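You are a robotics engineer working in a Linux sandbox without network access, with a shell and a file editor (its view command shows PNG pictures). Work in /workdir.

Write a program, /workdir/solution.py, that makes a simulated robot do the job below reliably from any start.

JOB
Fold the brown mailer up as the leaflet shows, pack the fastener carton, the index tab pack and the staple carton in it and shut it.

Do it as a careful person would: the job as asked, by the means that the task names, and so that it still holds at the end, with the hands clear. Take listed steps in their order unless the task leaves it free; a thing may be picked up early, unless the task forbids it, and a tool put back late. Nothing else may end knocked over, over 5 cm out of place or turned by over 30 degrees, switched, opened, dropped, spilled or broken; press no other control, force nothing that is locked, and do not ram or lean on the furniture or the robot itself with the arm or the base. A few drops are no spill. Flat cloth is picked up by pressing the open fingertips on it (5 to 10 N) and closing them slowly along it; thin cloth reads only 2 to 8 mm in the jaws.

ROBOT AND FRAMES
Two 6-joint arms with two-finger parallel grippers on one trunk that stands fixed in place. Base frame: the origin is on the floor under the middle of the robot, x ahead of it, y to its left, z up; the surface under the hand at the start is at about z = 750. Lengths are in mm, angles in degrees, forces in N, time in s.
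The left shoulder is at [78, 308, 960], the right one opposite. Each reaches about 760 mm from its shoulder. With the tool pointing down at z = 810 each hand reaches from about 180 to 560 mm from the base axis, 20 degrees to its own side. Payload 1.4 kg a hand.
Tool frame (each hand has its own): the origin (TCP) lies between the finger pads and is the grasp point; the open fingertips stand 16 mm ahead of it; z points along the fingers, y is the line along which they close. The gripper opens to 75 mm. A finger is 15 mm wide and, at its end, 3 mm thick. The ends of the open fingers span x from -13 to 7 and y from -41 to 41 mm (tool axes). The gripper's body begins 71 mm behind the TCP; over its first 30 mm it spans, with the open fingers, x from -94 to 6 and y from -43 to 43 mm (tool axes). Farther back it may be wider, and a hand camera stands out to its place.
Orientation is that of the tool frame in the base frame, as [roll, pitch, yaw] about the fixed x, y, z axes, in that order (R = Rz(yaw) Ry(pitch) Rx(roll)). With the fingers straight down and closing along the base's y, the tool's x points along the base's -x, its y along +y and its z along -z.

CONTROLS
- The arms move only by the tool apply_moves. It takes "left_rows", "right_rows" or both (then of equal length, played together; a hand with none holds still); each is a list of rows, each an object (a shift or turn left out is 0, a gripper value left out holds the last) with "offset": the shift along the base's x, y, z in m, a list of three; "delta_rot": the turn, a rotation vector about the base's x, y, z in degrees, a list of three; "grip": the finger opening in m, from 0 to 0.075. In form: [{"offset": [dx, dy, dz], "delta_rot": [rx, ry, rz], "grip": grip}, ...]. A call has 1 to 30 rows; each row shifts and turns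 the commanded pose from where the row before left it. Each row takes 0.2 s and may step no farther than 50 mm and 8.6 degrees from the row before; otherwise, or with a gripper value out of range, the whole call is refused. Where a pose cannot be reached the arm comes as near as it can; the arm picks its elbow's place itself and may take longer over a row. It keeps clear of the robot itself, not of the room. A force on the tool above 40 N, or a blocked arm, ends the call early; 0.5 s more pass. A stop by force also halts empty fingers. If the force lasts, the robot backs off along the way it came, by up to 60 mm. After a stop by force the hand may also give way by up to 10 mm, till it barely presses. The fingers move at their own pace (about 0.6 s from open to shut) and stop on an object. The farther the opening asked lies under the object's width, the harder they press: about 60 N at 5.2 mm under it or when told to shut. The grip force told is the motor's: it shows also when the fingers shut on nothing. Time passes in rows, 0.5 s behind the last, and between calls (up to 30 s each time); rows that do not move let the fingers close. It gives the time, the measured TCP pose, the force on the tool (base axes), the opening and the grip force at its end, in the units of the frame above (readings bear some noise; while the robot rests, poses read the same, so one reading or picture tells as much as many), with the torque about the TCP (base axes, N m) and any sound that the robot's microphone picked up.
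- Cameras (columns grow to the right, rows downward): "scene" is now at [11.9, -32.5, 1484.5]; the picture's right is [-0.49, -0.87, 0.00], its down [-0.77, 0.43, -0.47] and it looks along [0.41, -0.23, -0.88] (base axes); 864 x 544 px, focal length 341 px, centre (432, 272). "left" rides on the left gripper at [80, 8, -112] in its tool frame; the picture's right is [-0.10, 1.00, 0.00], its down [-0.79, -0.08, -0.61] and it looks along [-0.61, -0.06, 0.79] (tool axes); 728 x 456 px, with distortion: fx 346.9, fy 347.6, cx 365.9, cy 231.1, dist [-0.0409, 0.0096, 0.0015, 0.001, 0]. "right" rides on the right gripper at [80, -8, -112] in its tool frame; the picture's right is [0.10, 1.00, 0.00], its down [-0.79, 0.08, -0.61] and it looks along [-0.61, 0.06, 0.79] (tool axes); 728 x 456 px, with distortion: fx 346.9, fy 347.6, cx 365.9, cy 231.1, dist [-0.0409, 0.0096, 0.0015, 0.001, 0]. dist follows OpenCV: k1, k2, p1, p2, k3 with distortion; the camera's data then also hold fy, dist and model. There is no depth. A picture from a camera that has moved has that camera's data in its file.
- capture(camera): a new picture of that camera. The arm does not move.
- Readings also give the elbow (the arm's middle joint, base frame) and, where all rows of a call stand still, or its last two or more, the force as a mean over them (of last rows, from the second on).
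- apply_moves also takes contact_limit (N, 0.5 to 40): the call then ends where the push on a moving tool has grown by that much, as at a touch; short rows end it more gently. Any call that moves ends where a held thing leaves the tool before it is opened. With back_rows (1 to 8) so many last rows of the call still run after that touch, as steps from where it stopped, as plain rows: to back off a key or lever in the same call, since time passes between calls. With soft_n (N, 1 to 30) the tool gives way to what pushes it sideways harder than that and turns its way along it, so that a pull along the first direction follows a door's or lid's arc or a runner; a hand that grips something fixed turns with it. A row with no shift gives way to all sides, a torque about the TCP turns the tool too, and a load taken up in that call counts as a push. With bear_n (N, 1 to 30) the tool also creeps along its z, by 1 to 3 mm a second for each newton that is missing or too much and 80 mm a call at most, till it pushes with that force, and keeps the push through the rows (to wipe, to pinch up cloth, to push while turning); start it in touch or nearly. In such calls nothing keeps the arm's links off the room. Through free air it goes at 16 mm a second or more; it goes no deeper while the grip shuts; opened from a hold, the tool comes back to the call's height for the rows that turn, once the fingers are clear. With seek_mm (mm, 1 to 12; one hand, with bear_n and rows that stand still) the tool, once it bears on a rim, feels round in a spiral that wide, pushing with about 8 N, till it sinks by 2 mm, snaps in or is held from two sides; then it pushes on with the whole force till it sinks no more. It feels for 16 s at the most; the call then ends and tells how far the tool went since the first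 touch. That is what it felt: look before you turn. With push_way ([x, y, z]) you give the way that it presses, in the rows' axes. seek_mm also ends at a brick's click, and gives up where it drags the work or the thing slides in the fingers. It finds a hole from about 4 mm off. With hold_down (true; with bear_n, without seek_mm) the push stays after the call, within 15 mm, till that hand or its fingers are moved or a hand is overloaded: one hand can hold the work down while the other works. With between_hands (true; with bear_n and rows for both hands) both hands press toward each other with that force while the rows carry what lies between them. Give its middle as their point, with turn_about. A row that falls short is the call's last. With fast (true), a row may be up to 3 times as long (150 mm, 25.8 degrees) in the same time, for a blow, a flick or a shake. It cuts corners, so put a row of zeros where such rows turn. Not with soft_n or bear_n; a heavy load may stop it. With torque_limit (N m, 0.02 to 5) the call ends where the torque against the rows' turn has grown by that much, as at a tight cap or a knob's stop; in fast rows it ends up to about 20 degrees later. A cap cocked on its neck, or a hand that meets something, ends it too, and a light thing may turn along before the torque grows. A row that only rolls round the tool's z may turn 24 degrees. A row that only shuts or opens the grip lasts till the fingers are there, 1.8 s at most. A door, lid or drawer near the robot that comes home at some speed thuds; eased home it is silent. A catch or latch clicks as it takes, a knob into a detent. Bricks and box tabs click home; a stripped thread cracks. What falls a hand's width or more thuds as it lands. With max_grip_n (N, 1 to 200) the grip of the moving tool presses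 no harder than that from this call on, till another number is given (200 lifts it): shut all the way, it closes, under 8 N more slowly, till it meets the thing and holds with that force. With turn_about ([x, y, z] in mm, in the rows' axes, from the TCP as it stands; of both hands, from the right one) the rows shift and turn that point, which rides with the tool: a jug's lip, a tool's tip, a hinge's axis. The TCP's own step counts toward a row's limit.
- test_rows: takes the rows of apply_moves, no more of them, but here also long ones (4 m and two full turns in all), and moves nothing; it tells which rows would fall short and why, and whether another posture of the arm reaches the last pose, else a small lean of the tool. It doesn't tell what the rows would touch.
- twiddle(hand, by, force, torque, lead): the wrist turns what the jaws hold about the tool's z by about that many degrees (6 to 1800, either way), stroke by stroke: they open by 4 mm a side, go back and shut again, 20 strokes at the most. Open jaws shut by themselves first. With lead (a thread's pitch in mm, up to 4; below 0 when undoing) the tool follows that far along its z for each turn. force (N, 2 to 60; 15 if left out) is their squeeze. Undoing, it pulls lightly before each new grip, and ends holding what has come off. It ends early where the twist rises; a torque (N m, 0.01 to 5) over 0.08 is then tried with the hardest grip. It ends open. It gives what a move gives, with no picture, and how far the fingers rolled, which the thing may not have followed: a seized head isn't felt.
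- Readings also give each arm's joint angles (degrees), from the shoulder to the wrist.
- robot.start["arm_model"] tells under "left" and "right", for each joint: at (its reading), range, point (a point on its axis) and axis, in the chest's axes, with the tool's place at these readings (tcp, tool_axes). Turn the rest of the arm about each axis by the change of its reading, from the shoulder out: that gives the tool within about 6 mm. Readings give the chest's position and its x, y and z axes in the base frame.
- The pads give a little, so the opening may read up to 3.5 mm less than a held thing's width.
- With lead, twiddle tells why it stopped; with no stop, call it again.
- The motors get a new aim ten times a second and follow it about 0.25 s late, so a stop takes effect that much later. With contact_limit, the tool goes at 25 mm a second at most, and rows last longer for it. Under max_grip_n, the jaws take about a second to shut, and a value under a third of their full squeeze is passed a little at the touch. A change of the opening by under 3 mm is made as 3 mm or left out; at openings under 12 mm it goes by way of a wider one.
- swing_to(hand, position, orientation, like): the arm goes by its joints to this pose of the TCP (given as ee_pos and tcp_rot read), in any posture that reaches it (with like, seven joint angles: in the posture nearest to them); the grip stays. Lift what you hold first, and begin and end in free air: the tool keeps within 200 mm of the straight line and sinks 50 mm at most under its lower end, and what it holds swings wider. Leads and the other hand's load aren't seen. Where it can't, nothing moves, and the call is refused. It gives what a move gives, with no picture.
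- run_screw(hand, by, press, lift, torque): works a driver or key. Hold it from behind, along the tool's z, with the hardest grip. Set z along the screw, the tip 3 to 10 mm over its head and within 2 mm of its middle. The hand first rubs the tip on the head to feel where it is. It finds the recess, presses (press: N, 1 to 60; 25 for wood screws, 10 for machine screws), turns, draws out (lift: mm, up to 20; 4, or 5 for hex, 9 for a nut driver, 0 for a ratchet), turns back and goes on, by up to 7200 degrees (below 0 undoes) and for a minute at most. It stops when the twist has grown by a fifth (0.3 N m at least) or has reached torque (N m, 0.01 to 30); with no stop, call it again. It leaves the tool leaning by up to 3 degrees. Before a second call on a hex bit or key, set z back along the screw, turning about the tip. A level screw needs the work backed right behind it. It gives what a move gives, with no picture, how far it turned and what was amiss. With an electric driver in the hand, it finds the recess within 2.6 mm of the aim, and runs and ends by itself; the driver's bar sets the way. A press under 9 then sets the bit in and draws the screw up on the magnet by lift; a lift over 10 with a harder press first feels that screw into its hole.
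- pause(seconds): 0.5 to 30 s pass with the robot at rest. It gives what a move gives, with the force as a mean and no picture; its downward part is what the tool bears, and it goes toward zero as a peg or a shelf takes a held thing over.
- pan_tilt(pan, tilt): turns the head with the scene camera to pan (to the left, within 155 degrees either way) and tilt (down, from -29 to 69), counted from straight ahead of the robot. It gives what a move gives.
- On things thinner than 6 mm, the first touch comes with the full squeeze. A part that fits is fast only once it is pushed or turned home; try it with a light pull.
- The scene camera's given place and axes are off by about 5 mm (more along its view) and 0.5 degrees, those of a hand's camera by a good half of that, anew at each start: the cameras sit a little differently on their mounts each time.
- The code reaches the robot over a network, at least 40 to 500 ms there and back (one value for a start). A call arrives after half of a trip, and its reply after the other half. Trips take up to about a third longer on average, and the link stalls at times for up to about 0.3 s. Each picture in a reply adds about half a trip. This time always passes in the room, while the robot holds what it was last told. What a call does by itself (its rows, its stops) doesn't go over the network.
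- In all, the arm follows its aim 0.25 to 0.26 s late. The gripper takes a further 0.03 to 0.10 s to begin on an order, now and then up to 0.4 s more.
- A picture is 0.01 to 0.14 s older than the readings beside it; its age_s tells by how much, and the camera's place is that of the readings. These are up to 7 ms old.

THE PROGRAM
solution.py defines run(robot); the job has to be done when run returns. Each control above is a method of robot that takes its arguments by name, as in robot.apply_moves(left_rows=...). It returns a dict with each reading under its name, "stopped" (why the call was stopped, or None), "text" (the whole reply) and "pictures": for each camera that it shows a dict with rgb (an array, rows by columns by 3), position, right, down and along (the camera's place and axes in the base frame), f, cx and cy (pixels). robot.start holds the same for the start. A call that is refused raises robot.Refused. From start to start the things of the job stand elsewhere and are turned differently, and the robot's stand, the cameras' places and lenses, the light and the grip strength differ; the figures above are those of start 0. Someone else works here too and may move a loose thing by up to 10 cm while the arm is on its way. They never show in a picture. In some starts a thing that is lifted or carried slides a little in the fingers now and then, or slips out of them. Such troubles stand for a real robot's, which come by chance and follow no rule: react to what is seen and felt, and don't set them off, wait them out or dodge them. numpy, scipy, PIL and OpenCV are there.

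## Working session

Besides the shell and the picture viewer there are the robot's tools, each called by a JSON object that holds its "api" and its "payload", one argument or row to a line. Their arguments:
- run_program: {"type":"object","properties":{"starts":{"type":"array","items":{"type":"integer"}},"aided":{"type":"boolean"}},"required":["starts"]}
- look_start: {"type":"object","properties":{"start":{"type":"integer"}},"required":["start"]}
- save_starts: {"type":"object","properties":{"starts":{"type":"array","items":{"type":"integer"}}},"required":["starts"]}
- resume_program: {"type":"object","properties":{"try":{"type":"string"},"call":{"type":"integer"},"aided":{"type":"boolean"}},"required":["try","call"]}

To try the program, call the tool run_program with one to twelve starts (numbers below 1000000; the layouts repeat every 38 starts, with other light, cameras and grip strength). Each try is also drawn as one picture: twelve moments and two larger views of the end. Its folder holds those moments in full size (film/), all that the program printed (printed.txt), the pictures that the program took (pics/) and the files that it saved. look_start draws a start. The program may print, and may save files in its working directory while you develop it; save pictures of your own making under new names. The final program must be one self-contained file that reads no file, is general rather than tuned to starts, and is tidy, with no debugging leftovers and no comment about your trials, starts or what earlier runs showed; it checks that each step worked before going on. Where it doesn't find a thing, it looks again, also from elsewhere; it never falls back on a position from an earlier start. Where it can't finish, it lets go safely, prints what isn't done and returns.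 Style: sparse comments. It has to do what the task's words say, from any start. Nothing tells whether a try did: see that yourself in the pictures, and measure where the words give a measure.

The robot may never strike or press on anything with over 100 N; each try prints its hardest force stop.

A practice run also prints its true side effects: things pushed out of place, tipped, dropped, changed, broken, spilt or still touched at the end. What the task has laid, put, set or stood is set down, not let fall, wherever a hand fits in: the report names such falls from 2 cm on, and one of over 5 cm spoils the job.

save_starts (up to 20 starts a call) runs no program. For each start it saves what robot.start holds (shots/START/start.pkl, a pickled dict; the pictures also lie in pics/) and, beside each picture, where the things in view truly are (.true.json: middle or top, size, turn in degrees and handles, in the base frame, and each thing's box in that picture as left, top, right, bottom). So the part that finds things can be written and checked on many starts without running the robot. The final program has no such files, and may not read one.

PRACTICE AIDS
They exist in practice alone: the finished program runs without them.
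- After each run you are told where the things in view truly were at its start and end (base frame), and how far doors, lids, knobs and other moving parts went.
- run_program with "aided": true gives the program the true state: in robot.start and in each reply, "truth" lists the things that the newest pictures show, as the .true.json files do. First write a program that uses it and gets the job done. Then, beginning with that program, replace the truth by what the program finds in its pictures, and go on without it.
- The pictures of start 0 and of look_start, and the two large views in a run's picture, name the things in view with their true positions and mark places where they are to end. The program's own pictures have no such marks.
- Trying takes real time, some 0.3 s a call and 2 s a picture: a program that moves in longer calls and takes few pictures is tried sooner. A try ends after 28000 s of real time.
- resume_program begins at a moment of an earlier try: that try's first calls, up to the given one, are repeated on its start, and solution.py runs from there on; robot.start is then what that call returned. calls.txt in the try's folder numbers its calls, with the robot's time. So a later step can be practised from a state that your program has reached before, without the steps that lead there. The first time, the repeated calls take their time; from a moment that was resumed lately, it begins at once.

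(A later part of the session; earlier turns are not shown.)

```bash
cd /workdir && cat src/e_job.py
```

```text
from d_rig import *


# ---------------------------------------------------------------- the job

PARK = {'left': leaning('left', (250, 450, 960)), 'right': leaning('right', (250, -450, 960))}
OTHER = {'left': 'right', 'right': 'left'}
MIDDLE = vec(2, 0, 16)
PALM = vec(6, 0, -71)
CLEAR = 100
SET_TIME = 8
CARTON_LEAN = 32
HOLD_LEAN = 38

# Where the mailer is put for each stage, so that both arms reach what they need.
FLAT_YAW = -52
HELD_YAW = {'right': -85, 'left': -93}
WALL_PLACE = flat(392, -102, -93)
PACK_PLACE = flat(374, -130, -70)
WING_PLACE = {1: flat(395, -105, -108), -1: flat(412, -125, -83)}
LID_PLACE = flat(395, -105, -82)


def reach_of(hand, p):
    return np.hypot(p[0] - 60, p[1] - (300 if hand == 'left' else -300))


def at_ease(hand, T):
    q = inverse(hand, T)
    return slack(q) > 10 and q[2] > 54


def lean_for(hand, p, least=0, roll=0):
    """The least lean at which a hand's fingertips get to p with the joints well off their stops."""
    return next((a for a in range(least, 40, 2) if at_ease(hand, leaning(hand, p, a, roll, TIP))), 40)


def near(A, B, far, turned):
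    return (np.array(gap(A, B)) < (far, turned)).all()


class Job:
    """M is the mailer's frame as last measured, folds its creases' angles, held the panel that each hand holds."""

    def __init__(self, rig):
        self.rig = rig
        self.M = np.eye(4)
        self.folds = dict.fromkeys(PANELS, 0.)
        self.held = {}
        self.places = []
        self.card = None
        self.home = None
        self.level = CARD
        self.picked_at = None

    def to(self, hand, p, pose, grip=None, push=(0, 0, 0), speed=120):
        """A stop for the hand's working point, all in the mailer's frame."""
        R = stance(*pose) if np.ndim(pose) == 1 else pose
        T = self.M @ frame(vec(*p) - R @ self.rig.arms[hand].point, R)
        return To(T, grip, self.M[:3, :3] @ vec(*push), speed)

    def where(self, hand):
        arm = self.rig.arms[hand]
        return apply(inv(self.M) @ arm.pose, arm.point)

    def park(self, *hands):
        away = {h: (PARK[h], None) for h in hands if not near(self.rig.arms[h].goal, PARK[h], 3, 2)}
        if away:
            self.rig.swing(away)

    def turn_head(self, pan):
        self.rig.take(self.rig.call('pan_tilt', pan=pan, tilt=60))

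    # ------------------------------------------------------------ finding and placing the blank

    def find_blank(self):
        for pan in (-15, -35, 5):
            self.turn_head(pan)
            view = self.rig.look('scene')
            seen, agreed = fit_blank(view, spot_blank(view), (8, 5, 3, 2))
            if agreed > .7:
                X = view.T @ inv(seen)
                return flat(X[0, 3], X[1, 3], yaw_of(X)), view, seen
        raise Trouble('the flat mailer is nowhere to be seen')

    def sight(self, hand, M, turn):
        """Looks at the blank from four poses of a hand and fits the arms to what it sees."""
        rig, count = self.rig, 0
        for back, up, lean, roll in ((40, 115, 10, turn), (10, 60, 24, 55), (10, 60, 10, -55), (30, 50, 34, -turn)):
            def pose(p):
                return leaning(hand, p, lean_for(hand, p, lean, roll), roll, TIP)

            p = M[:3, 3] + rz(heading(hand, M[:3, 3])) @ vec(-back, 0, up)
            p[0] = max(p[0], 330)
            while not at_ease(hand, pose(p)) and reach_of(hand, p) > 400:
                p = p + rz(heading(hand, p)) @ vec(-8, 0, 2)
            rig.swing({hand: (pose(p), 75)})
            shot = rig.look(hand)
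            T, agreed = fit_blank(shot, M, (24, 20, 16, 12, 8, 5, 3, 3), rough=True)
            if agreed > .6:
                rig.sightings.append((hand, shot.q, T, len(self.places) - 1))
                rig.tips += [(shot, tip, uv) for tip, uv in find_fingertips(shot, rig.arms[hand].opening)]
                M = rig.calibrate(self.places)
                count += 1
        self.park(hand)
        return M, count

    def survey(self):
        """Finds the blank and uses it as a target to calibrate both arms."""
        rig = self.rig
        for turn in (0, 20, -20):
            M, view, seen = self.find_blank()
            kept = len(rig.sightings), len(rig.tips), len(self.places)
            X = view.told @ inv(seen)
            self.places.append(flat(X[0, 3], X[1, 3], yaw_of(X)))
            M, left = self.sight('left', M, turn)
            M, right = self.sight('right', M, turn)
            _, again, still = self.find_blank()
            self.note(f'survey {left} {right} {rig.misfit:.2f} {M[:2, 3]} {yaw_of(M):.1f}')
            if min(left, right) >= 3 and gap(X, again.told @ inv(still))[0] < 8 and rig.misfit < 2:
                rig.scene_error = inv(again.told) @ M @ still
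                self.M = M
                self.card = again.colour_at(apply(again.T @ inv(still), BLANK_FACE))
                return
            del rig.sightings[kept[0]:], rig.tips[kept[1]:], self.places[kept[2]:]
        raise Trouble('the mailer could not be measured')

    def workplace(self):
        """Where the blank is folded: clear of the goods board and short of the leaflet."""
        xs, ys = np.arange(600, 900, 3.), np.arange(-380, -80, 3.)
        top = self.rig.look('scene').from_above(flat(0, 0, 0), xs, ys)
        white = ((top[..., 2] > 1.15 * self.card[2]) & (top[..., 2] > .78 * top[..., 0])).mean(0) > .08
        foot = xs[white.argmax()] if white.any() else xs[-1]
        self.note(f'leaflet {foot}')
        return flat(np.clip(foot - 312, 368, 388), -232, FLAT_YAW)

    def drag(self, goal):
        """Slides the flat blank with one fingertip of each hand."""
        rig = self.rig
        n = int(max(np.divide(gap(self.M, goal), (25, 6)).max(), 1)) + 1
        way = [blend(self.M, goal, t) for t in np.linspace(0, 1, n + 1)]
        spots = [(s * u, v, CARD) for s in (1, -1) for u, v in
                 ((70, -95), (70, -30), (70, 30), (70, 90), (60, 160), (50, 265), (115, -85), (115, 85), (110, 188),
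                  (130, -35), (130, 35), (205, -30), (205, 30))]
        tracks = np.array([apply(T, spots) for T in way])
        nearest = np.array([T[0, 3] - 60 for T in way])[:, None]
        ease = {h: np.minimum(np.minimum(620 - reach_of(h, tracks.T).T, reach_of(h, tracks.T).T - 230),
                              2 * (tracks[..., 0] - np.maximum(nearest, 250)) + 40).min(0) for h in HANDS}
        apart = tracks[:, :, None] - tracks[:, None]
        score = np.minimum(np.minimum(ease['left'][:, None], ease['right'][None]),
                           np.minimum(np.linalg.norm(apart[0], axis=-1) - 230, apart[..., 1].min(0) - 110))
        down, landing, pulling = vec(0, 0, -9), {}, {}
        for h, k in zip(HANDS, np.unravel_index(score.argmax(), score.shape)):
            track = tracks[:, k]
            rig.arms[h].point = TIP
            lean = max(lean_for(h, p, 8) for p in track)
            poses = [leaning(h, p, lean, 0, TIP) for p in track]
            pulls = [2.7 * unit(d + 1e-6) + down for d in np.diff(track, axis=0)]
            landing[h] = [To(shifted(poses[0], (0, 0, 12))), To(poses[0], speed=25), To(poses[0], push=down, speed=30)]
            pulling[h] = [To(blend(A, B, t, TIP), 0, pull) for A, B, pull in zip(poses[:1] + poses, poses, pulls[:1] + pulls)
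                          for t in (.34, .67, 1)]
        rig.swing({h: (shifted(stops[0].T, (0, 0, 50)), 0) for h, stops in landing.items()})
        rig.both(landing)
        rig.play(pulling)
        for _ in range(8):
            short = {h: a.short * (1, 1, 0) for h, a in rig.arms.items()}
            if max(map(np.linalg.norm, short.values())) < 4:
                break
            rig.play({h: [To(a.goal, 0, a.push + .1 * np.clip(short[h], -7, 7))] * 2 for h, a in rig.arms.items()})
        rig.both({h: [To(a.pose, push=down, speed=30)] for h, a in rig.arms.items()})
        self.rise(*HANDS)
        self.park(*HANDS)

    def place_blank(self):
        self.park(*HANDS)
        self.survey()
        self.home = self.workplace()
        for k in range(7):
            if near(self.M, self.home, 9 + k / 2, 3 + k / 4):
                return self.survey()
            far, turned = gap(self.M, self.home)
            self.drag(blend(self.M, self.home, 1 + 5 / (far + 3 * turned)))
            self.M = self.find_blank()[0]
            self.note(f'dragged {self.M[:2, 3]} {yaw_of(self.M):.1f}')
        raise Trouble('the blank does not follow the fingers')

    # ------------------------------------------------------------ measuring the mailer

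    def picture(self):
        view = self.rig.look('scene')
        view.learn_card(self.card)
        return view

    def locate(self, *loose, unsure=()):
        """Measures the mailer's place and some folds; those in unsure may lie anywhere."""
        view = self.picture()
        M, folds, share = fit = fit_mailer(view, self.M, self.folds, loose)
        if share < .5 and not self.held:
            moved = fit_mailer(view, seek_mailer(view, self.M, self.folds), self.folds, loose)
            M, folds, share = moved if moved[2] > 1.3 * share else fit
        for name in unsure:
            ways = guesses(name)
            part = family(next(iter(ways[0])))
            scores = np.array([Edges(view, M, {**folds, **way}, part).score() for way in ways])
            unexpected = np.array([abs(way[name] - self.folds[name]) > 22 for way in ways])
            folds = {**folds, **ways[np.argmax(scores - .32 * np.abs(scores) * unexpected)]}
            loose = tuple({**dict.fromkeys(loose), **ways[0]})
        if unsure:
            M, folds, share = fit_mailer(view, M, folds, loose, (3, 2, 2))
        self.note(f'located {M[:2, 3]} {yaw_of(M):.1f} ' + ' '.join(f'{k}={folds[k]:.1f}' for k in loose) + f' {share:.2f}', view=view)
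        if share < .25:
            raise Trouble('the mailer does not look as it should')
        self.M, self.folds = M, folds
        return view

    def check(self, name, least, *loose):
        self.locate(*loose, unsure=(name,))
        if self.folds[name] < least:
            raise Trouble(f'the {name} is not folded far enough')

    def spot(self, name, u, v, angle=None, z=0):
        """A point of a panel that is folded by an angle, and the way that its inner face looks."""
        T = placed(self.folds if angle is None else {**self.folds, name: angle}, name)
        return apply(T, (u, v, z)), T[:3, 2]

    # ------------------------------------------------------------ hands on the card

    def aloft(self, hand, T, height):
        """A pose raised till the fingertips are that high, and leant as far as the arm needs."""
        T = shifted(T, (0, 0, max(TABLE + height - apply(T, TIP)[2], 0)))
        tip = apply(T, TIP)
        axis = rz(heading(hand, tip)) @ vec(0, -1, 0)
        poses = [frame(tip - R @ TIP, R) for R in (from_rotvec(a * axis) @ T[:3, :3] for a in range(0, 30, 3))]
        return next((P for P in poses if at_ease(hand, P)), poses[-1])

    def rise(self, *hands, height=CLEAR):
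        arms = self.rig.arms
        for h in hands:
            self.held.pop(h, None)
        self.rig.both({h: [To(arms[h].goal, speed=40), To(self.aloft(h, arms[h].goal, height))] for h in hands})

    def over(self, hand, stop):
        """Brings a hand through the air to above a stop."""
        if apply(self.rig.arms[hand].goal, TIP)[2] < TABLE + CLEAR - 3:
            self.rise(hand)
        self.rig.swing({hand: (self.aloft(hand, stop.T, CLEAR), stop.grip)})

    def pin(self, hand, u, v, pose, force):
        """Holds the card down on the table with a shut hand."""
        self.rig.arms[hand].point = TIP
        self.over(hand, self.to(hand, (u, v, 0), pose, 0))
        self.rig.move(hand, self.to(hand, (u, v, 22), pose), self.to(hand, (u, v, CARD), pose, speed=25),
                      self.to(hand, (u, v, CARD), pose, push=(0, 0, -force), speed=25))
        self.folds['base'], self.held[hand] = 0, 'base'
        self.note(f'pinned {hand}')

    def pinch(self, hand, name, u, v, R, opening=36, onto=None):
        """Takes a panel by its faces, the fingertips at (u, v) of it; they come along their own axis or along onto."""
        rig = self.rig
        rig.arms[hand].point = MIDDLE
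        T = placed(self.folds, name)
        p, R = apply(T, (u, v, CARD / 2)), T[:3, :3] @ R
        before = self.to(hand, p - 37 * (R[:, 2] if onto is None else vec(*onto)), R, opening)
        self.over(hand, before)
        rig.move(hand, before, self.to(hand, p, R, speed=60))
        rig.settle(hand)
        rig.move(hand, *[self.to(hand, p, R, g, speed=40) for g in (14, 8, 0, 0, 0, 0)])
        self.note(f'pinched {name}')
        if not .5 < rig.arms[hand].opening < 5:
            raise Trouble(f'the {name} is not between the fingers')
        self.held[hand] = name

    def carry(self, hand, M, press=3, **folds):
        """Slides the mailer, and changes folds, by the panel that a hand holds."""
        arm, name = self.rig.arms[hand], self.held[hand]
        grasp = inv(self.M @ placed(self.folds, name)) @ arm.goal
        stops = []
        for t in np.linspace(0, 1, 7)[1:]:
            now = {**self.folds, **{k: self.folds[k] * (1 - t) + a * t for k, a in folds.items()}}
            stops.append(To(blend(self.M, M, t) @ placed(now, name) @ grasp, push=(0, 0, -press * (not now['base'])), speed=60))
        self.rig.move(hand, *stops)
        self.M, self.folds = M, now
        if arm.opening < .5:
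            raise Trouble(f'the {name} has slipped from the fingers')

    def press(self, hand, force):
        self.rig.move(hand, To(self.rig.arms[hand].goal, push=(0, 0, -force), speed=25))

    def let_go(self, hand, opening=24):
        T = self.rig.arms[hand].goal
        self.rig.move(hand, To(T, speed=30), *[To(T, opening)] * 3, To(shifted(T, -35 * T[:3, 2]), speed=70))
        self.rise(hand)

    def gate(self, s):
        """A pose beside the box's front corner, from which a hand gets to the front wall clear of the lid."""
        R = rx(-90) @ astride(90 + s * HOLD_LEAN, -s)
        return self.M @ frame(vec(s * 150, -80, 105) - R @ MIDDLE, R)

    def free(self, *hands):
        """Lets go of the mailer and parks these hands."""
        for s, hand in SIDE.items():
            name = self.held.get(hand) if hand in hands else None
            if name == 'base':
                self.rise(hand)
            elif name:
                self.let_go(hand)
            if name == 'front' and self.folds['right outer']:
                self.rig.move(hand, To(self.gate(s)))
        self.park(*hands)
        # Left alone, the blank tips up rather than lift its lid off the table.
        if not self.held and self.folds['back'] < 20:
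            self.folds['base'] = self.folds['back']

    def hold_blank(self, hand):
        """Holds the blank flat by its front wall and turns it for the other hand."""
        if self.held.get(hand) != 'front':
            self.free(*HANDS)
            self.locate('base', 'back', 'front')
            self.pinch(hand, 'front', *((32, -102, astride(100)) if hand == 'right' else (-50, -102, astride(60))))
< truncated lines 320-707 >
...lf.rig.look('scene').from_above(level, np.arange(-80., 81), np.arange(-52., 53))
        return coloured(top, name).sum() > .15 * size[0] * size[1]

    def grasp(self, name, C):
        """The left hand's pose across a carton's width."""
        C = C if -112 < yaw_of(C) <= 68 else C @ frame(R=rz(180))
        for side in range(0, 17, 2):
            for turn in (0, 8, -8, 16, -16):
                G = C @ frame(R=rz(turn))
                R = stance(CARTON_LEAN, side * np.sign(G[0, 1]), 0)
                T = G @ frame(vec(-4, 0, 2.5 + sind(side) * (GOODS[name][0][1] / 2 + 9)) - R @ TIP, R)
                q = inverse('left', shifted(T, (0, 0, 20)))
                if slack(q) > 8 and q[2] > 40:
                    return T
        raise Trouble(f'the {name} is out of reach')

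    def pick(self, name, C):
        rig, arm, width = self.rig, self.rig.arms['left'], GOODS[name][0][1]
        arm.point = TIP

        def look():
            return find_carton(rig.look('left'), name, TABLE + BOARD, C[:2, 3], 150)

        for turn in range(7):
            T = self.grasp(name, C)
            roll = inverse('left', T)[5]
            T = frame(T[:3, 3], rz(np.clip(roll, -85, 85) - roll) @ T[:3, :3])
            rig.swing({'left': (self.aloft('left', T @ frame((18, 0, -100)), 90), 75)})
            before, C = C, look()
            self.note(f'carton {before[:3, 3]} {yaw_of(before):.1f}' + ('' if C is None else f' {C[:3, 3]} {yaw_of(C):.1f}'), 'left')
            if C is None:
                self.park('left')
                C = self.find_goods(name)
                continue
            if gap(before, C)[0] > 25:
                continue
            T = self.grasp(name, C)
            above = To(shifted(T, (0, 0, 26)), width + 18)
            rig.move('left', above)
            rig.settle('left')
            seen = look()
            self.note('hover ' + ('' if seen is None else f' {seen[:3, 3]} {yaw_of(seen):.1f}'), 'left')
            if turn > 2 if seen is None else (np.abs(apply(inv(C), seen[:3, 3])[:2]) < (12, 7)).all():
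                rig.move('left', To(T, speed=40), To(shifted(T, (0, 0, -BOARD - 2)), speed=18))
                sunk = apply(T, TIP)[2] - apply(arm.pose, TIP)[2]
                self.note(f'sunk {sunk:.1f}')
                if sunk > -5:
                    T = shifted(T, (0, 0, 2.5 - sunk))
                    rig.move('left', To(T, speed=20))
                    rig.settle('left', within=3.5, tries=2)
                    rig.squeeze = 12
                    rig.move('left', *[To(T, 0, speed=300)] * 7)
                    self.note(f'gripped {arm.opening:.1f}')
                    if abs(arm.opening - width) < 5:
                        self.picked_at = T
                        rig.move('left', To(shifted(T, (0, 0, 15)), speed=40),
                                 To(self.aloft('left', shifted(T, (-15, max(150 - T[1, 3], 0), 0)), 45)))
                        return
                    self.release(width + 18)
            rig.move('left', above)
            self.rise('left')
        raise Trouble(f'the {name} does not get into the hand')

    def release(self, opening):
        T = self.rig.arms['left'].goal
        self.rig.move('left', To(T, speed=20), *[To(T, opening, speed=300)] * 4, To(shifted(T, (0, 0, 25)), speed=50))
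        self.rig.squeeze, self.picked_at = 200, None

    def set_box(self):
        """Sets the box where the left hand can reach into it."""
        if not self.held:
            self.locate('lid')
        if not near(self.M, PACK_PLACE, 20, 7):
            self.hold_wall(1)
            self.free('left')
            self.carry('right', PACK_PLACE)
            self.free('right')
            self.locate('lid')

    def deliver(self, name):
        """Sets the held carton down on the stack in the box, unless it has slipped out on the way."""
        rig, arm, width = self.rig, self.rig.arms['left'], GOODS[name][0][1]

        def at(u, v, z, **how):
            return self.to('left', (u - 4, v + 2, z), (CARTON_LEAN, 3, 0), **how)

        self.locate()
        way = [at(-290, -10, 78), at(-190, -25, 108), at(-90, -20, 108), at(0, 0, 108)]
        rig.move('left', *way)
        self.locate()
        rig.move('left', at(0, 0, 108, speed=60))
        rig.settle('left')
        self.note(f'over {arm.opening:.1f}', 'left')
        if arm.opening > width - 5:
            rig.move('left', at(0, 0, self.level + 15, speed=70))
            rig.settle('left')
            rig.move('left', at(0, 0, self.level + 3, speed=20), at(0, 0, self.level + 3, push=(0, 0, -3), speed=20))
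            self.note('down')
        self.release(width + 8)
        rig.move('left', at(0, 0, 108), *way[::-1])
        self.park('left')

    def pack(self, name):
        self.set_box()
        for _ in range(5):
            C = None if self.shows_inside(name) else self.find_goods(name)
            if C is None or self.in_box(C):
                self.level += GOODS[name][0][2]
                return
            self.pick(name, C)
            self.deliver(name)
        raise Trouble(f'the {name} keeps slipping from the fingers')

    # ------------------------------------------------------------ the lid

    def crease_wing(self, s):
        """Takes one finger round the wing's hinge and squeezes the wing against the lid."""
        rig, hand, name = self.rig, SIDE[s], SIDE[s] + ' wing'
        lean, v, span, depth = (60, 186.6, 52, 36) if s > 0 else (76, 173.6, 49, 33)
        self.hold_box(-s, WING_PLACE[s])
        rig.arms[hand].point = MIDDLE

        def normal(a):
            return placed({**self.folds, name: a}, name)[:3, 2]

        def at(a, radius, opening, pushing=False, speed=45):
            L = placed({**self.folds, 'lid': self.folds['lid'] + pushing * np.interp(a, (0, 14, 36, 90), (0, 9, 9, 0))}, 'lid')
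            p = apply(L, (s * (82 + radius * cosd(a)), v, CARD / 2 + radius * sind(a) - opening / 2))
            force = pushing * np.interp(a, (0, 14, 30, 45, 100, 125), (0, 2.5, 2.5, 2, 1.9, 0))
            return self.to(hand, p, L[:3, :3] @ astride(-90 - s * lean, s), opening, force * normal(a), speed)

        def squeezing(a, pushing=False):
            radius = np.interp(a, (40, 65, 110, 163), (span, 46, 41, depth / cosd(17)))
            return at(a, radius, radius * sind(a) + np.interp(a, (100, 163), (7, 2.7)) if a > 90 else 50, pushing)

        behind = at(-22, span - 2, 50, speed=70)
        rig.swing({hand: (shifted(behind.T, self.M[:3, :3] @ vec(s * 45, 0, 15)), 50)})
        rig.move(hand, behind)
        rig.settle(hand)
        self.note('behind')
        rig.move(hand, squeezing(0))
        added = 0
        for a in (14, 25, 36, 48, 60, 75, 90):
            added = rig.follow(hand, squeezing(a, True), self.M[:3, :3] @ normal(a), added, within=4)
            self.note(f'wing {a} {added:.1f} {rig.arms[hand].short @ self.M[:3, :3] @ normal(a):.1f}')
        rig.move(hand, *[squeezing(a, True) for a in np.linspace(100, 163, 7)])
        rig.wait(SET_TIME)
        self.note('squeezed', 'scene')
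        rig.move(hand, *[squeezing(a) for a in np.linspace(155, 75, 7)], at(40, 100, 50, speed=90))
        self.folds[name] = 95
        self.park(hand)
        self.check(name, 70, 'lid')

    def crease_flap(self):
        rig = self.rig
        self.hold_box(1, WING_PLACE[-1])
        rig.arms['left'].point = MIDDLE
        start = self.folds['flap']

        def at(a, u, opening, speed=40):
            T = placed({**self.folds, 'flap': a, 'lid': np.interp(a, (80, 116), (self.folds['lid'], -12))}, 'flap')
            return self.to('left', apply(T, (u, 268, CARD / 2)), T[:3, :3] @ astride(0, -1), opening, speed=speed)

        rig.swing({'left': (at(start, -135, 44).T, 44)})
        rig.move('left', at(start, -56, 44, 70))
        rig.settle('left')
        rig.move('left', *[at(start, -56, g, 50) for g in (20, 10, 0, 0, 0, 0)])
        self.note('pinched')
        if not .5 < rig.arms['left'].opening < 5:
            raise Trouble('the flap is not between the fingers')
        rig.move('left', *[at(a, -56, 0) for a in np.linspace(start, 116, 13)[1:]])
        rig.wait(SET_TIME)
        self.note('bent')
        rig.move('left', *[at(a, -56, 0) for a in np.linspace(116, 68, 6)[1:]], *[at(68, -56, 24)] * 3, at(68, -150, 24, 80))
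        self.folds['flap'] = 63
        self.check('flap', 52, 'lid')

    def shut_lid(self):
        """Squeezes the corner of lid and tuck flap, brings the flap in behind the front wall and presses the lid down."""
        if self.folds['lid'] > 84:
            return
        if self.held or not near(self.M, LID_PLACE, 15, 5):
            self.hold_box(1, LID_PLACE)
            self.free('right')
        self.locate('lid', 'flap')
        rig, turn, first, rest = self.rig, self.M[:3, :3], self.folds['lid'], self.folds['flap']
        rig.arms['left'].point, rig.arms['right'].point = vec(5, 0, 16), TIP
        backstop = [self.to('right', p, (-36, lean, 90), 0, speed=speed) for p, lean, speed in
                    (((120, 72, 105), 12, 90), ((55, 74, 60), 6, 90), ((30, 70, 28), 2, 60), ((30, 61, 28), 2, 20))]

        def on(name, lid, flap, along):
            return apply(placed({**self.folds, 'lid': lid, 'flap': flap}, name), (0, 237.8 + along, 0))

        def onward(a):
            return vec(0, -cosd(a), -sind(a))

        def between(rear, front, push):
            span = rear - front
            R = rx(np.degrees(np.arctan2(span[2], span[1]))) @ stance(54, 0, 0)
            return self.to('left', (rear + front) / 2, R, np.linalg.norm(span), push, 35)

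        def folding(flap, force):
            front = on('flap', first, flap, np.interp(flap, (60, 100), (53, 46)))
            return between(front - 70 * onward(first - 15), front, force * onward(first + flap + 15))

        def corner(lid):
            push = np.interp(lid, (25, 50), (4.5, 3)) * onward(lid + 104) + np.interp(lid, (10, 25), (2.2, 1.6)) * onward(lid + 14)
            return between(on('lid', lid, 114, -30), on('flap', lid, 114, 45), push)

        def closing(lid, span, slope):
            rear = on('lid', lid, 0, -30)
            return between(rear, rear + span * onward(slope), 3.8 * onward(lid))

        above = folding(rest - 20, 0)
        rig.swing({'left': (shifted(above.T, turn @ vec(-100, 0, 10)), 70)})
        rig.move('left', above)
        rig.settle('left')
        self.note('above')
        rig.move('left', folding(rest, 0), *[folding(a, 2.8) for a in np.linspace(rest + 10, 110, 5)])
        self.note('pushed', 'scene')
        added, backed = 0, False
        for lid in np.arange(65, min(first + 2, 60), -6)[::-1]:
            # From here on the push would slide the box, so the right hand's shut fingers back it up.
            if lid > 30 and not backed:
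                rig.swing({'right': (backstop[0].T, 0)})
                rig.move('right', *backstop[1:3])
                rig.settle('right')
                rig.move('right', backstop[3])
                backed = True
            added = rig.follow('left', corner(lid), turn @ onward(lid + 14), added)
            self.note(f'lid {lid} {added:.1f} {rig.arms["left"].short @ turn @ onward(lid + 14):.1f}')
        self.note('entered', 'scene')
        rig.move('left', closing(68, 45, 36), closing(72, 45, 22), closing(77, 60, 20))
        self.note('tucked', 'scene')
        rig.move('left', closing(82, 60, 20), closing(90, 60, 20))
        self.note('down')
        self.press('left', 5)
        self.note('pressed', 'scene')
        self.press('left', 0)
        self.rise('left', height=130)
        rig.move('right', *backstop[2::-1])
        self.park(*HANDS)
        self.folds.update(lid=90, flap=90)
        self.check('lid', 84)

    # ------------------------------------------------------------ the whole

    def back_off(self):
        """Sets down what is carried, lets go of the mailer and takes both hands away, each to its own side."""
        rig = self.rig
        with suppress(Trouble):
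            if self.picked_at is not None:
                self.rise('left', height=110)
                rig.move('left', To(self.aloft('left', self.picked_at, 110)), To(shifted(self.picked_at, (0, 0, 15))),
                         To(self.picked_at, speed=25))
                self.release(min(rig.arms['left'].opening + 18, 75))
        rig.squeeze = 200
        for s, hand in sorted(SIDE.items(), key=lambda item: item[1] in self.held):
            arm = rig.arms[hand]
            with suppress(Trouble):
                if not near(arm.goal, PARK[hand], 3, 2):
                    self.let_go(hand, np.clip(arm.opening + 16, 24, 75))
                    aside = s * max(170 - s * self.where(hand)[0], 0) * self.M[:3, 0]
                    rig.move(hand, To(self.aloft(hand, shifted(arm.goal, aside), CLEAR)))
            with suppress(Trouble):
                self.park(hand)
        self.held.clear()
        self.free()

    def steps(self):
        """What is to be done, how, and the folds that a failed try leaves in doubt."""
        return [('laying the blank out', self.place_blank, None),
                ('the front wall', self.crease_front_wall, ('back', 'front')),
                ('the left back ear', lambda: self.crease_back_ear(-1), ('left back ear',)),
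                ('the left front ear', lambda: self.crease_front_ear(-1), ('left front ear',)),
                ('the right front ear', lambda: self.crease_front_ear(1), ('right front ear',)),
                ('the right back ear', lambda: self.crease_back_ear(1), ('right back ear',)),
                ('the back wall and the left side', self.fold_left_side, ('back',)),
                ('the right side', self.fold_right_side, ()),
                *[(f'packing the {name}', lambda name=name: self.pack(name), ()) for name in GOODS],
                ('the right wing', lambda: self.crease_wing(1), ('right wing',)),
                ('the tuck flap', self.crease_flap, ('flap',)),
                ('the left wing', lambda: self.crease_wing(-1), ('left wing',)),
                ('shutting the lid', self.shut_lid, ('lid',))]

    def attempt(self, what, step, doubts):
        for again in range(4):
            try:
                if again and doubts is not None:
                    self.locate(unsure=doubts)
                step()
                return True
            except Trouble as trouble:
                print(f'Trouble with {what}: {trouble}.')
                self.note('trouble', 'scene')
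                self.back_off()
        return False

    def work(self):
        steps = self.steps()
        for k, step in enumerate(steps):
            if not self.attempt(*step):
                print('Not done: ' + ', '.join(what for what, *_ in steps[k:]) + '.')
                return
        print('The mailer is folded, packed and shut.')


def run(robot):
    Job(Rig(robot)).work()
```

```bash
cd /workdir && sed -n 318,710p src/e_job.py
```

```text
            self.locate('base', 'back', 'front')
            self.pinch(hand, 'front', *((32, -102, astride(100)) if hand == 'right' else (-50, -102, astride(60))))
            # Where the wall leans in, its ears dip as they swing and catch on the side walls.
            self.carry(hand, self.M, base=0, front=min(self.folds['front'], 88))
            self.carry(hand, flat(*self.home[:2, 3], HELD_YAW[hand]))
            self.press(hand, 10)
        self.locate('back', 'front')

    def hold_box(self, s, place):
        """Holds the box by its front wall and sets it at a place."""
        hand = SIDE[s]
        if self.held.get(hand) != 'front':
            self.free(*HANDS)
            self.locate('lid')
            self.rig.swing({hand: (self.gate(s), 30)})
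            self.pinch(hand, 'front', s * 52, -102, astride(90 + s * HOLD_LEAN, -s), 30, onto=(0, 0, -1))
        if not near(self.M, place, 8, 3):
            self.carry(hand, place, press=2)
        self.press(hand, 10)
        self.locate('lid')

    def hold_wall(self, s):
        """Grips a double wall, from above unless the fingers already straddle it."""
        rig, hand = self.rig, SIDE[s]
        rig.arms[hand].point = TIP
        stop = self.to(hand, (s * 89, 4, 24), (0, 37, 90), 18, speed=30)
        if not near(rig.arms[hand].goal, stop.T, 40, 20):
            self.over(hand, To(stop.T, 30))
            rig.move(hand, To(shifted(stop.T, (0, 0, 55)), speed=60))
            rig.settle(hand)
        elif hand in self.held:
            rig.move(hand, To(rig.arms[hand].goal, speed=30), *[To(rig.arms[hand].goal, 18)] * 3)
        rig.move(hand, stop)
        self.grip_wall(hand)

    def grip_wall(self, hand):
        rig = self.rig
        rig.move(hand, *[To(rig.arms[hand].goal, 0)] * 5)
        self.note('wall', 'scene')
        if not 6 < rig.arms[hand].opening < 13:
            raise Trouble(f'the {hand} wall is not between the fingers')
        self.held[hand] = hand + ' outer'

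    def crease(self, hand, name, spot, pose, moment, start, most, last=1, z=0, watched=False):
        """Folds a panel nearly flat and holds it there, so that it springs back to about a right angle.

        A fingertip pushes on its outer face; its spot and pose depend on the angle. A watched fold adapts the push
        step by step and follows the mailer where the holding hand gives way."""
        rig, holder = self.rig, self.rig.arms[OTHER[hand]]
        grasp = inv(holder.pose) @ self.M

        def stop(a, share=1):
            p, inward = self.spot(name, *spot(a), a, z)
            lever = (vec(*spot(a), 0) - PANELS[name].pivot) @ PANELS[name].out
            return self.to(hand, p, pose(a), push=share * moment / lever * inward, speed=50)

        def track():
            if watched:
                X = holder.pose @ grasp
                self.M = flat(X[0, 3], X[1, 3], yaw_of(X))

        angles, added = np.linspace(start, most, 12), 0
        stepwise = watched & (angles < 125)
        for a in angles[stepwise]:
            added = rig.follow(hand, stop(a), unit(stop(a).push), np.clip(added, -.8, 1.2), within=7)
            track()
            self.note(f'ear {a:.0f} {added:.1f} {rig.arms[hand].short @ unit(stop(a).push):.1f}')
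        rig.move(hand, *[stop(a, np.interp(a, (most - 30, most), (1, last))) for a in angles[~stepwise]])
        rig.wait(SET_TIME)
        self.note(f'flat {name}')
        rig.move(hand, *[stop(a, share) for a, share in ((most - 15, .8), (130, .5), (110, .2), (90, 0), (78, 0))])
        track()
        self.folds[name] = 93
        self.rise(hand)
        self.park(hand)

    # ------------------------------------------------------------ front wall and ears

    def peel(self, u, force=10, angle=40):
        """Tips the front half up by the friction of a fingertip on its cut edge; it stays a little off the table."""
        rig, edge, R = self.rig, vec(u, -126.2, 0), stance(6, 6, -6)
        base, pin = PANELS['base'], rig.here('left')
        out, lever = base.out, (edge - base.pivot) @ base.out
        rig.arms['right'].point = vec(6, 20 * np.sign(R[:, 1] @ out), 16)

        def braced(share):
            return To(pin.T, push=pin.push + self.M[:3, :3] @ (share * force * out), speed=10)

        def pressing(a, speed):
            T = base.fold(a)
            push = T[:3, :3] @ (-force * np.interp(a, (0, 9), (.7, 1)) * out + (0, 0, min(a / 7, 1.4)))
            return self.to('right', apply(T, edge), rx(a / 2) @ R, push=push, speed=speed)

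        def support(view, a):
            M, folds, _ = fit_mailer(view, self.M, {**self.folds, 'base': a, 'back': a, 'front': a / 4}, ('base', 'back', 'front'))
            return Edges(view, M, folds).score()

        self.over('right', self.to('right', edge + 8 * out, R, 40))
        for _ in range(4):
            if self.folds['back'] > 3.5:
                return
            rig.move('right', self.to('right', edge + 7 * out + (0, 0, 8), R, speed=90))
            rig.settle('right')
            rig.move('right', self.to('right', edge + 5 * out, R, push=(0, 0, -5), speed=18))
            rig.both({'right': [self.to('right', edge, R, push=-.7 * force * out + (0, 0, -5), speed=5)], 'left': [braced(.6)]})
            self.note(f'loaded {(edge - self.where("right")) @ out:.1f}')
            view = None
            if (edge - self.where('right')) @ out < 9:
                rig.move('right', pressing(0, 5), pressing(250 / lever, 6), pressing(600 / lever, 12),
                         *[pressing(a, lever / 4.5) for a in np.linspace(600 / lever, angle, 7)[1:]])
                rig.wait(SET_TIME / 4)
                view = self.picture()
                self.note(f'peeled {support(view, angle - 3):.0f} {support(view, 0):.0f}', view=view)
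            rig.both({'right': [To(rig.arms['right'].goal, speed=12)], 'left': [braced(0)]})
            rig.move('right', self.to('right', edge + 9 * out + (0, 0, 10), rx(17) @ R, speed=50))
            if view and support(view, angle - 3) > support(view, 0):
                self.folds['back'] = 13
                return
            self.locate(unsure=('back',))
            self.folds['base'], force = 0, 1.06 * force
        raise Trouble('the card does not come off the table')

    def crease_front_wall(self):
        rig, u, spot, stand = self.rig, 52, (-35, 35), (26, 7, 80)

        def pose(a):
            return stance(-14, np.interp(a, (20, 150), (35, 20)), 0)

        if self.folds['front'] > 75:
            return
        if self.folds['back'] < 3.5 and not near(self.M, self.home, 15, 5):
            self.place_blank()
        self.pin('left', -20, 85, (34, 10, 70), 19)
        self.peel(u)
        rig.move('right', self.to('right', (u, -140, 10), pose(20), speed=60), self.to('right', (u, -131, 4), pose(20), speed=30),
                 self.to('right', (u, -116, 4), pose(20), speed=20))
        self.rise('left', height=40)
        rig.move('left', *[self.to('left', (*spot, z), stand, push=(0, 0, -force), speed=speed)
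                           for z, force, speed in ((40, 0, 120), (15, 0, 40), (CARD, 0, 15), (CARD, 22, 25))])
        self.note('pinned')
        self.crease('right', 'front', lambda a: (u, -114), pose, 150, 10, 156, last=5)
        self.rise('left')
        self.folds.update({'left front ear': -27, 'right front ear': -27})
        self.free(*HANDS)
        self.check('front', 75, 'base', 'back', 'left front ear', 'right front ear')

    def crease_front_ear(self, s):
        hand, name = SIDE[s], SIDE[s] + ' front ear'

        def pose(a):
            return stance(-20, 8, np.interp(a, (-50, 165), (0, 55))) if s > 0 else stance(30, 0, 108)

        self.hold_blank(SIDE[-s])
        self.rig.arms[hand].point = MIDDLE
        first = self.to(hand, self.spot(name, s * 130, -95, -62, -4)[0], pose(-62), 0)
        self.over(hand, first)
        self.rig.move(hand, first)
        self.crease(hand, name, lambda a: (s * 130, -95), pose, 60, -45, 155, z=-4, watched=True)
        self.check(name, 68, 'back', 'front')

    def lift_back_ear(self, s, pose):
        """The back wall's crease has kept a slight bend, so a fingertip fits under the ear's far corner."""
        rig, hand, name, v = self.rig, SIDE[s], SIDE[s] + ' back ear', 102

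        def on_edge(a):
            p, inward = self.spot(name, s * 138, v, a, -3)
            return self.to(hand, p, pose, push=1.6 * inward + 1.5 * vec(-s * cosd(a), 0, -sind(a)), speed=35)

        self.over(hand, self.to(hand, (s * 156, v, 0), pose, 0))
        rig.move(hand, self.to(hand, (s * 156, v, 12), pose, speed=90))
        rig.settle(hand)
        rig.move(hand, self.to(hand, (s * 154, v, 1), pose, push=(0, 0, -2), speed=18))
        for force in (2, 3.2, 4.4, 5.6):
            rig.move(hand, self.to(hand, (s * 137, v, 1), pose, push=(-s * force, 0, -1.5), speed=18))
            self.note(f'wedged {force}')
            if s * self.where(hand)[0] < 148:
                break
        rig.move(hand, *map(on_edge, (6, 18, 30, 42, 54, 62)))
        rig.wait(SET_TIME / 2)
        self.note('lifted')
        rig.move(hand, self.to(hand, (s * 135, v, 70), pose, speed=50))

    def crease_back_ear(self, s):
        rig, hand, name, v = self.rig, SIDE[s], SIDE[s] + ' back ear', 92

        def pose(a):
            return stance(-s * np.interp(a, (20, 160), (33, 25)), 13 if s > 0 else 8, 90 if s > 0 else 80)

        if s > 0:
            self.hold_blank('left')
        else:
            self.pin('right', 45, 25, (0, 6, 0), 16)
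            self.locate('back', 'front')
        rig.arms[hand].point = TIP
        if self.folds[name] < 20:
            self.lift_back_ear(s, pose(0))
            rig.move(hand, self.to(hand, (s * 160, v, 60), pose(0)))
        else:
            self.over(hand, self.to(hand, (s * 160, v, 0), pose(0), 0))
        rig.move(hand, self.to(hand, (s * 160, v, 25), pose(0), speed=90), self.to(hand, (s * 150, v, 7), pose(0), speed=50))
        self.note('beside')
        self.crease(hand, name, lambda a: (s * np.interp(a, (110, 160), (122, 130)), v), pose, 48, 10, 163, last=1.25, z=-3,
                    watched=True)
        self.check(name, 68, 'back', 'front')

    # ------------------------------------------------------------ back wall and sides

    def stand_front_wall(self):
        """Sets the held front wall to lean out a little, so that the inner walls get past it."""
        for _ in range(4):
            normal = self.M[:3, :3].T @ self.rig.arms['left'].pose[:3, 1]
            self.folds['front'] = 90 - np.degrees(np.arctan(normal[2] / normal[1]))
            self.note(f'front {self.folds["front"]:.1f}')
            if abs(self.folds['front'] - 88.7) < .8:
                return
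            self.carry('left', self.M, press=8, front=88.7)

    def raise_back_wall(self):
        """Turns the back wall up by its right ear, grasp after grasp, and keeps hold of it."""
        name = 'right back ear'
        for k in range(5):
            self.locate('back', name)
            start = self.folds['back']
            spot = np.interp(start, (10, 35), (110, 117)), np.interp(start, (10, 35), (85, 95))
            p = self.spot(name, *spot)[0] + (0, 0, 25)
            lean = next((a for a in range(-14, 10, 2) if at_ease('right', self.to('right', p, (0, a, 90)).T)), 10)
            lean = max(lean, start - 52)
            self.pinch('right', name, *spot, astride(180 - lean + start), opening=30)
            goal = start + 46 - lean
            if goal > 93 - 2.5 * k:
                break
            self.carry('right', self.M, press=2, back=min(goal, 80), **{name: 92})
            self.rig.wait(SET_TIME)
            self.carry('right', self.M, press=0, back=.63 * self.folds['back'] - 5)
            self.free('right')
        else:
            raise Trouble('the back wall does not come up')
        self.carry('right', self.M, press=2, back=60, **{name: 88})
        self.stand_front_wall()
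        self.free('left')
        self.carry('right', shifted(self.M, (20, 0, 0)), press=5, back=95)
        self.press('right', 12)
        self.folds.update(back=92, lid=-1.2)

    def ease_back_wall(self):
        """Lets the back wall lean out a little, so that the side wall gets past the lid's wing."""
        arm = self.rig.arms['right']
        self.press('right', 6)
        for _ in range(6):
            view = self.locate('back', 'front', 'left outer')
            self.folds['back'] = max(np.arange(60, 97, .5), key=lambda a: Edges(
                view, self.M, {**self.folds, 'back': a}, ('lid', 'flap', 'left wing')).score())
            self.note(f'back {self.folds["back"]}')
            off = 87.7 - self.folds['back']
            if abs(off) < 1.3 or off > 10:
                break
            turn = self.M @ PANELS['back'].fold(np.clip(off, -4, 4)) @ inv(self.M)
            self.rig.move('right', To(turn @ arm.goal, push=arm.push, speed=20))
        if abs(off) > 3.5:
            raise Trouble('the back wall does not stand upright')

    def side_stop(self, s, u, z, tu, tv, opening=0, push=(0, 0, 0), speed=50):
        """A stop at a side wall, for the tip of the finger that is nearer to the box's middle."""
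        R = stance(-s * tu, tv, 90)
        return self.to(SIDE[s], (s * u, -2, z) + (opening / 2 + 1.5) * R[:, 1] * np.sign(s * R[0, 1]), R, opening, push, speed)

    def wedge_side(self, s):
        """One hand tilts the box, which lifts a side's far edge off the table; the other puts its fingertips under it."""
        rig, hand, holder, finger = self.rig, SIDE[s], SIDE[-s], partial(self.side_stop, s)
        rig.arms[hand].point = TIP
        held, before = rig.here(holder), self.where(holder)
        edge = self.M @ frame((-s * 93, 0, 0))
        tilted = edge @ frame(R=ry(-s * 4.5)) @ inv(edge) @ held.T
        self.over(hand, finger(254, 0, 33, 10))
        rig.both({hand: [finger(254, 14, 33, 10, speed=90)], holder: [To(tilted, push=held.push / 2, speed=15)]})
        rig.settle(hand)
        self.note('tilted')
        rig.move(hand, finger(250, 4, 33, 10, speed=25), finger(222, 4, 33, 10, speed=25))
        rig.move(holder, To(held.T, push=held.push, speed=15))
        self.M = self.M @ frame((self.where(holder) - before) * (1, 1, 0))
        self.folds[hand + ' outer'] = 5
        self.note('wedged')

    def roll_side(self, s):
        """Stands an outer wall up, rolls the inner wall over the ears and presses its tabs into their slots."""
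        rig, hand, finger = self.rig, SIDE[s], partial(self.side_stop, s)
        arm, clicks = rig.arms[hand], rig.clicks
        outer, top, inner = family(hand + ' outer')

        def on_wall(a, rolled, tu, tv, opening, force):
            T = placed({outer: a, top: rolled / 2, inner: rolled / 2}, inner)
            p = apply(T, (s * (np.interp(a, (10, 70), (222, 205)) + np.interp(rolled, (90, 170), (0, 14))), 0, -1.5))
            return finger(s * p[0], p[2], tu, tv, opening, force * T[:3, 2], 35)

        rig.move(hand, *[on_wall(a, min(a, 12), np.interp(a, (0, 90), (33, 24)), np.interp(a, (0, 70), (10, 32)), 0, 1.2)
                         for a in np.linspace(8, 90, 8)])
        self.note('upright', 'scene')
        # Aiming past upright keeps the outer wall from falling back; the inner wall would then drag the ears in.
        stops = [on_wall(a, rolled, tu, 34, opening, np.interp(rolled, (30, 50, 130), (4, 3.3, 3)))
                 for a, rolled, tu, opening in ((90, 30, 24, 0), (90, 45, 24, 20), (92, 60, 23, 55), (93, 75, 22, 62),
                                                (94, 90, 20, 62), (94.5, 110, 16, 56), (92, 130, 8, 46))]
        rig.move(hand, *stops[:4])
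        added = 0
        for stop in stops[4:]:
            added = rig.follow(hand, stop, unit(stop.push), max(added, 0), within=12)
            self.note(f'rolling {added:.1f} {arm.short @ unit(stop.push):.1f}', 'scene')
        # The wall may stop the hand here; the squeeze then shows whether it is in place.
        with suppress(Trouble):
            rig.move(hand, finger(56, 30, 3, 34, 40, (0, 0, -3), 30), finger(57, 12, 0, 34, 38, (0, 0, -2), 30))
            self.note('deep')
            rig.move(hand, *[finger(93.5 - opening, 12, 0, 34, opening) for opening in range(34, 9, -4)])
        squeezing = arm.goal
        for v in (16, 28, 22, 16):
            with suppress(Trouble):
                self.seat_wall(hand, squeezing, v, clicks + 2)
            if rig.clicks >= clicks + 2:
                self.folds.update({outer: 90, top: 90, inner: 90, hand + ' front ear': 90, hand + ' back ear': 90})
                return
        raise Trouble(f'the tabs of the {hand} wall do not click home')

    def seat_wall(self, hand, squeezing, v, clicks):
        """Squeezes a double wall, then presses on its top with the palm while the fingers keep the tabs over the slots."""
        rig, arm = self.rig, self.rig.arms[hand]
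        rig.move(hand, To(squeezing, speed=30), *[To(squeezing, 0)] * 6)
        self.note('squeezed', 'scene')
        rolled = 6 < arm.opening < 16
        rig.move(hand, *[To(squeezing, max(arm.opening + 6, 17))] * 3)
        if not rolled:
            # Squeezed too high up, the tabs jam on the floor.
            rig.move(hand, To(squeezing, push=(0, 0, -8), speed=30))
            self.note('slid')
            return
        above = self.to(hand, (self.where(hand)[0], v, 23), (0, 42, 90), speed=30)
        rig.move(hand, above, *[To(above.T, 0)] * 6)
        self.note('regripped')
        arm.point, rig.squeeze, low = PALM, 5, shifted(above.T, (0, 0, -12))
        try:
            for opening, force in ((0, 12), (0, 19), (17, 19)):
                if rig.clicks < clicks:
                    rig.move(hand, To(low, None, (0, 0, -force), 25), *[To(low, opening, (0, 0, -force), 300)] * 4)
                    self.note(f'pressed {force} {rig.clicks - clicks + 2}')
            rig.move(hand, To(low, 17, speed=25))
        finally:
            arm.point, rig.squeeze = TIP, 200

    def fold_left_side(self):
        self.free('right')
        self.hold_blank('left')
        self.raise_back_wall()
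        self.ease_back_wall()
        self.wedge_side(-1)
        self.ease_back_wall()
        self.roll_side(-1)
        self.grip_wall('left')

    def fold_right_side(self):
        walls = ('back', 'front', 'right back ear', 'right front ear')
        self.free('right')
        self.locate(*walls)
        self.hold_wall(-1)
        self.carry('left', WALL_PLACE)
        self.locate(*walls)
        self.hold_wall(-1)
        self.press('left', 8)
        self.locate(*walls)
        self.wedge_side(1)
        self.roll_side(1)

    # ------------------------------------------------------------ the goods

    def find_goods(self, name):
        for pan in (-15, 15, 40, -45):
            self.turn_head(pan)
            C = find_carton(self.rig.look('scene'), name, TABLE + BOARD, (430, 50), 450)
            if C is not None:
                break
        if pan != -15:
            self.turn_head(-15)
        if C is None:
            raise Trouble(f'the {name} is nowhere to be seen')
        return C

    def in_box(self, C):
        return (np.abs(apply(inv(self.M), C[:3, 3])[:2]) < (95, 65)).all()

    def shows_inside(self, name):
        """Whether a carton's colour shows on the stack in the box."""
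        size = GOODS[name][0]
        level = shifted(self.M, (0, 0, self.level + size[2]))
        top = self.rig.look('scene').from_above(level, np.arange(-80., 81), np.arange(-52., 53))
        return coloured(top, name).sum() > .15 * size[0] * size[1]

    def grasp(self, name, C):
```

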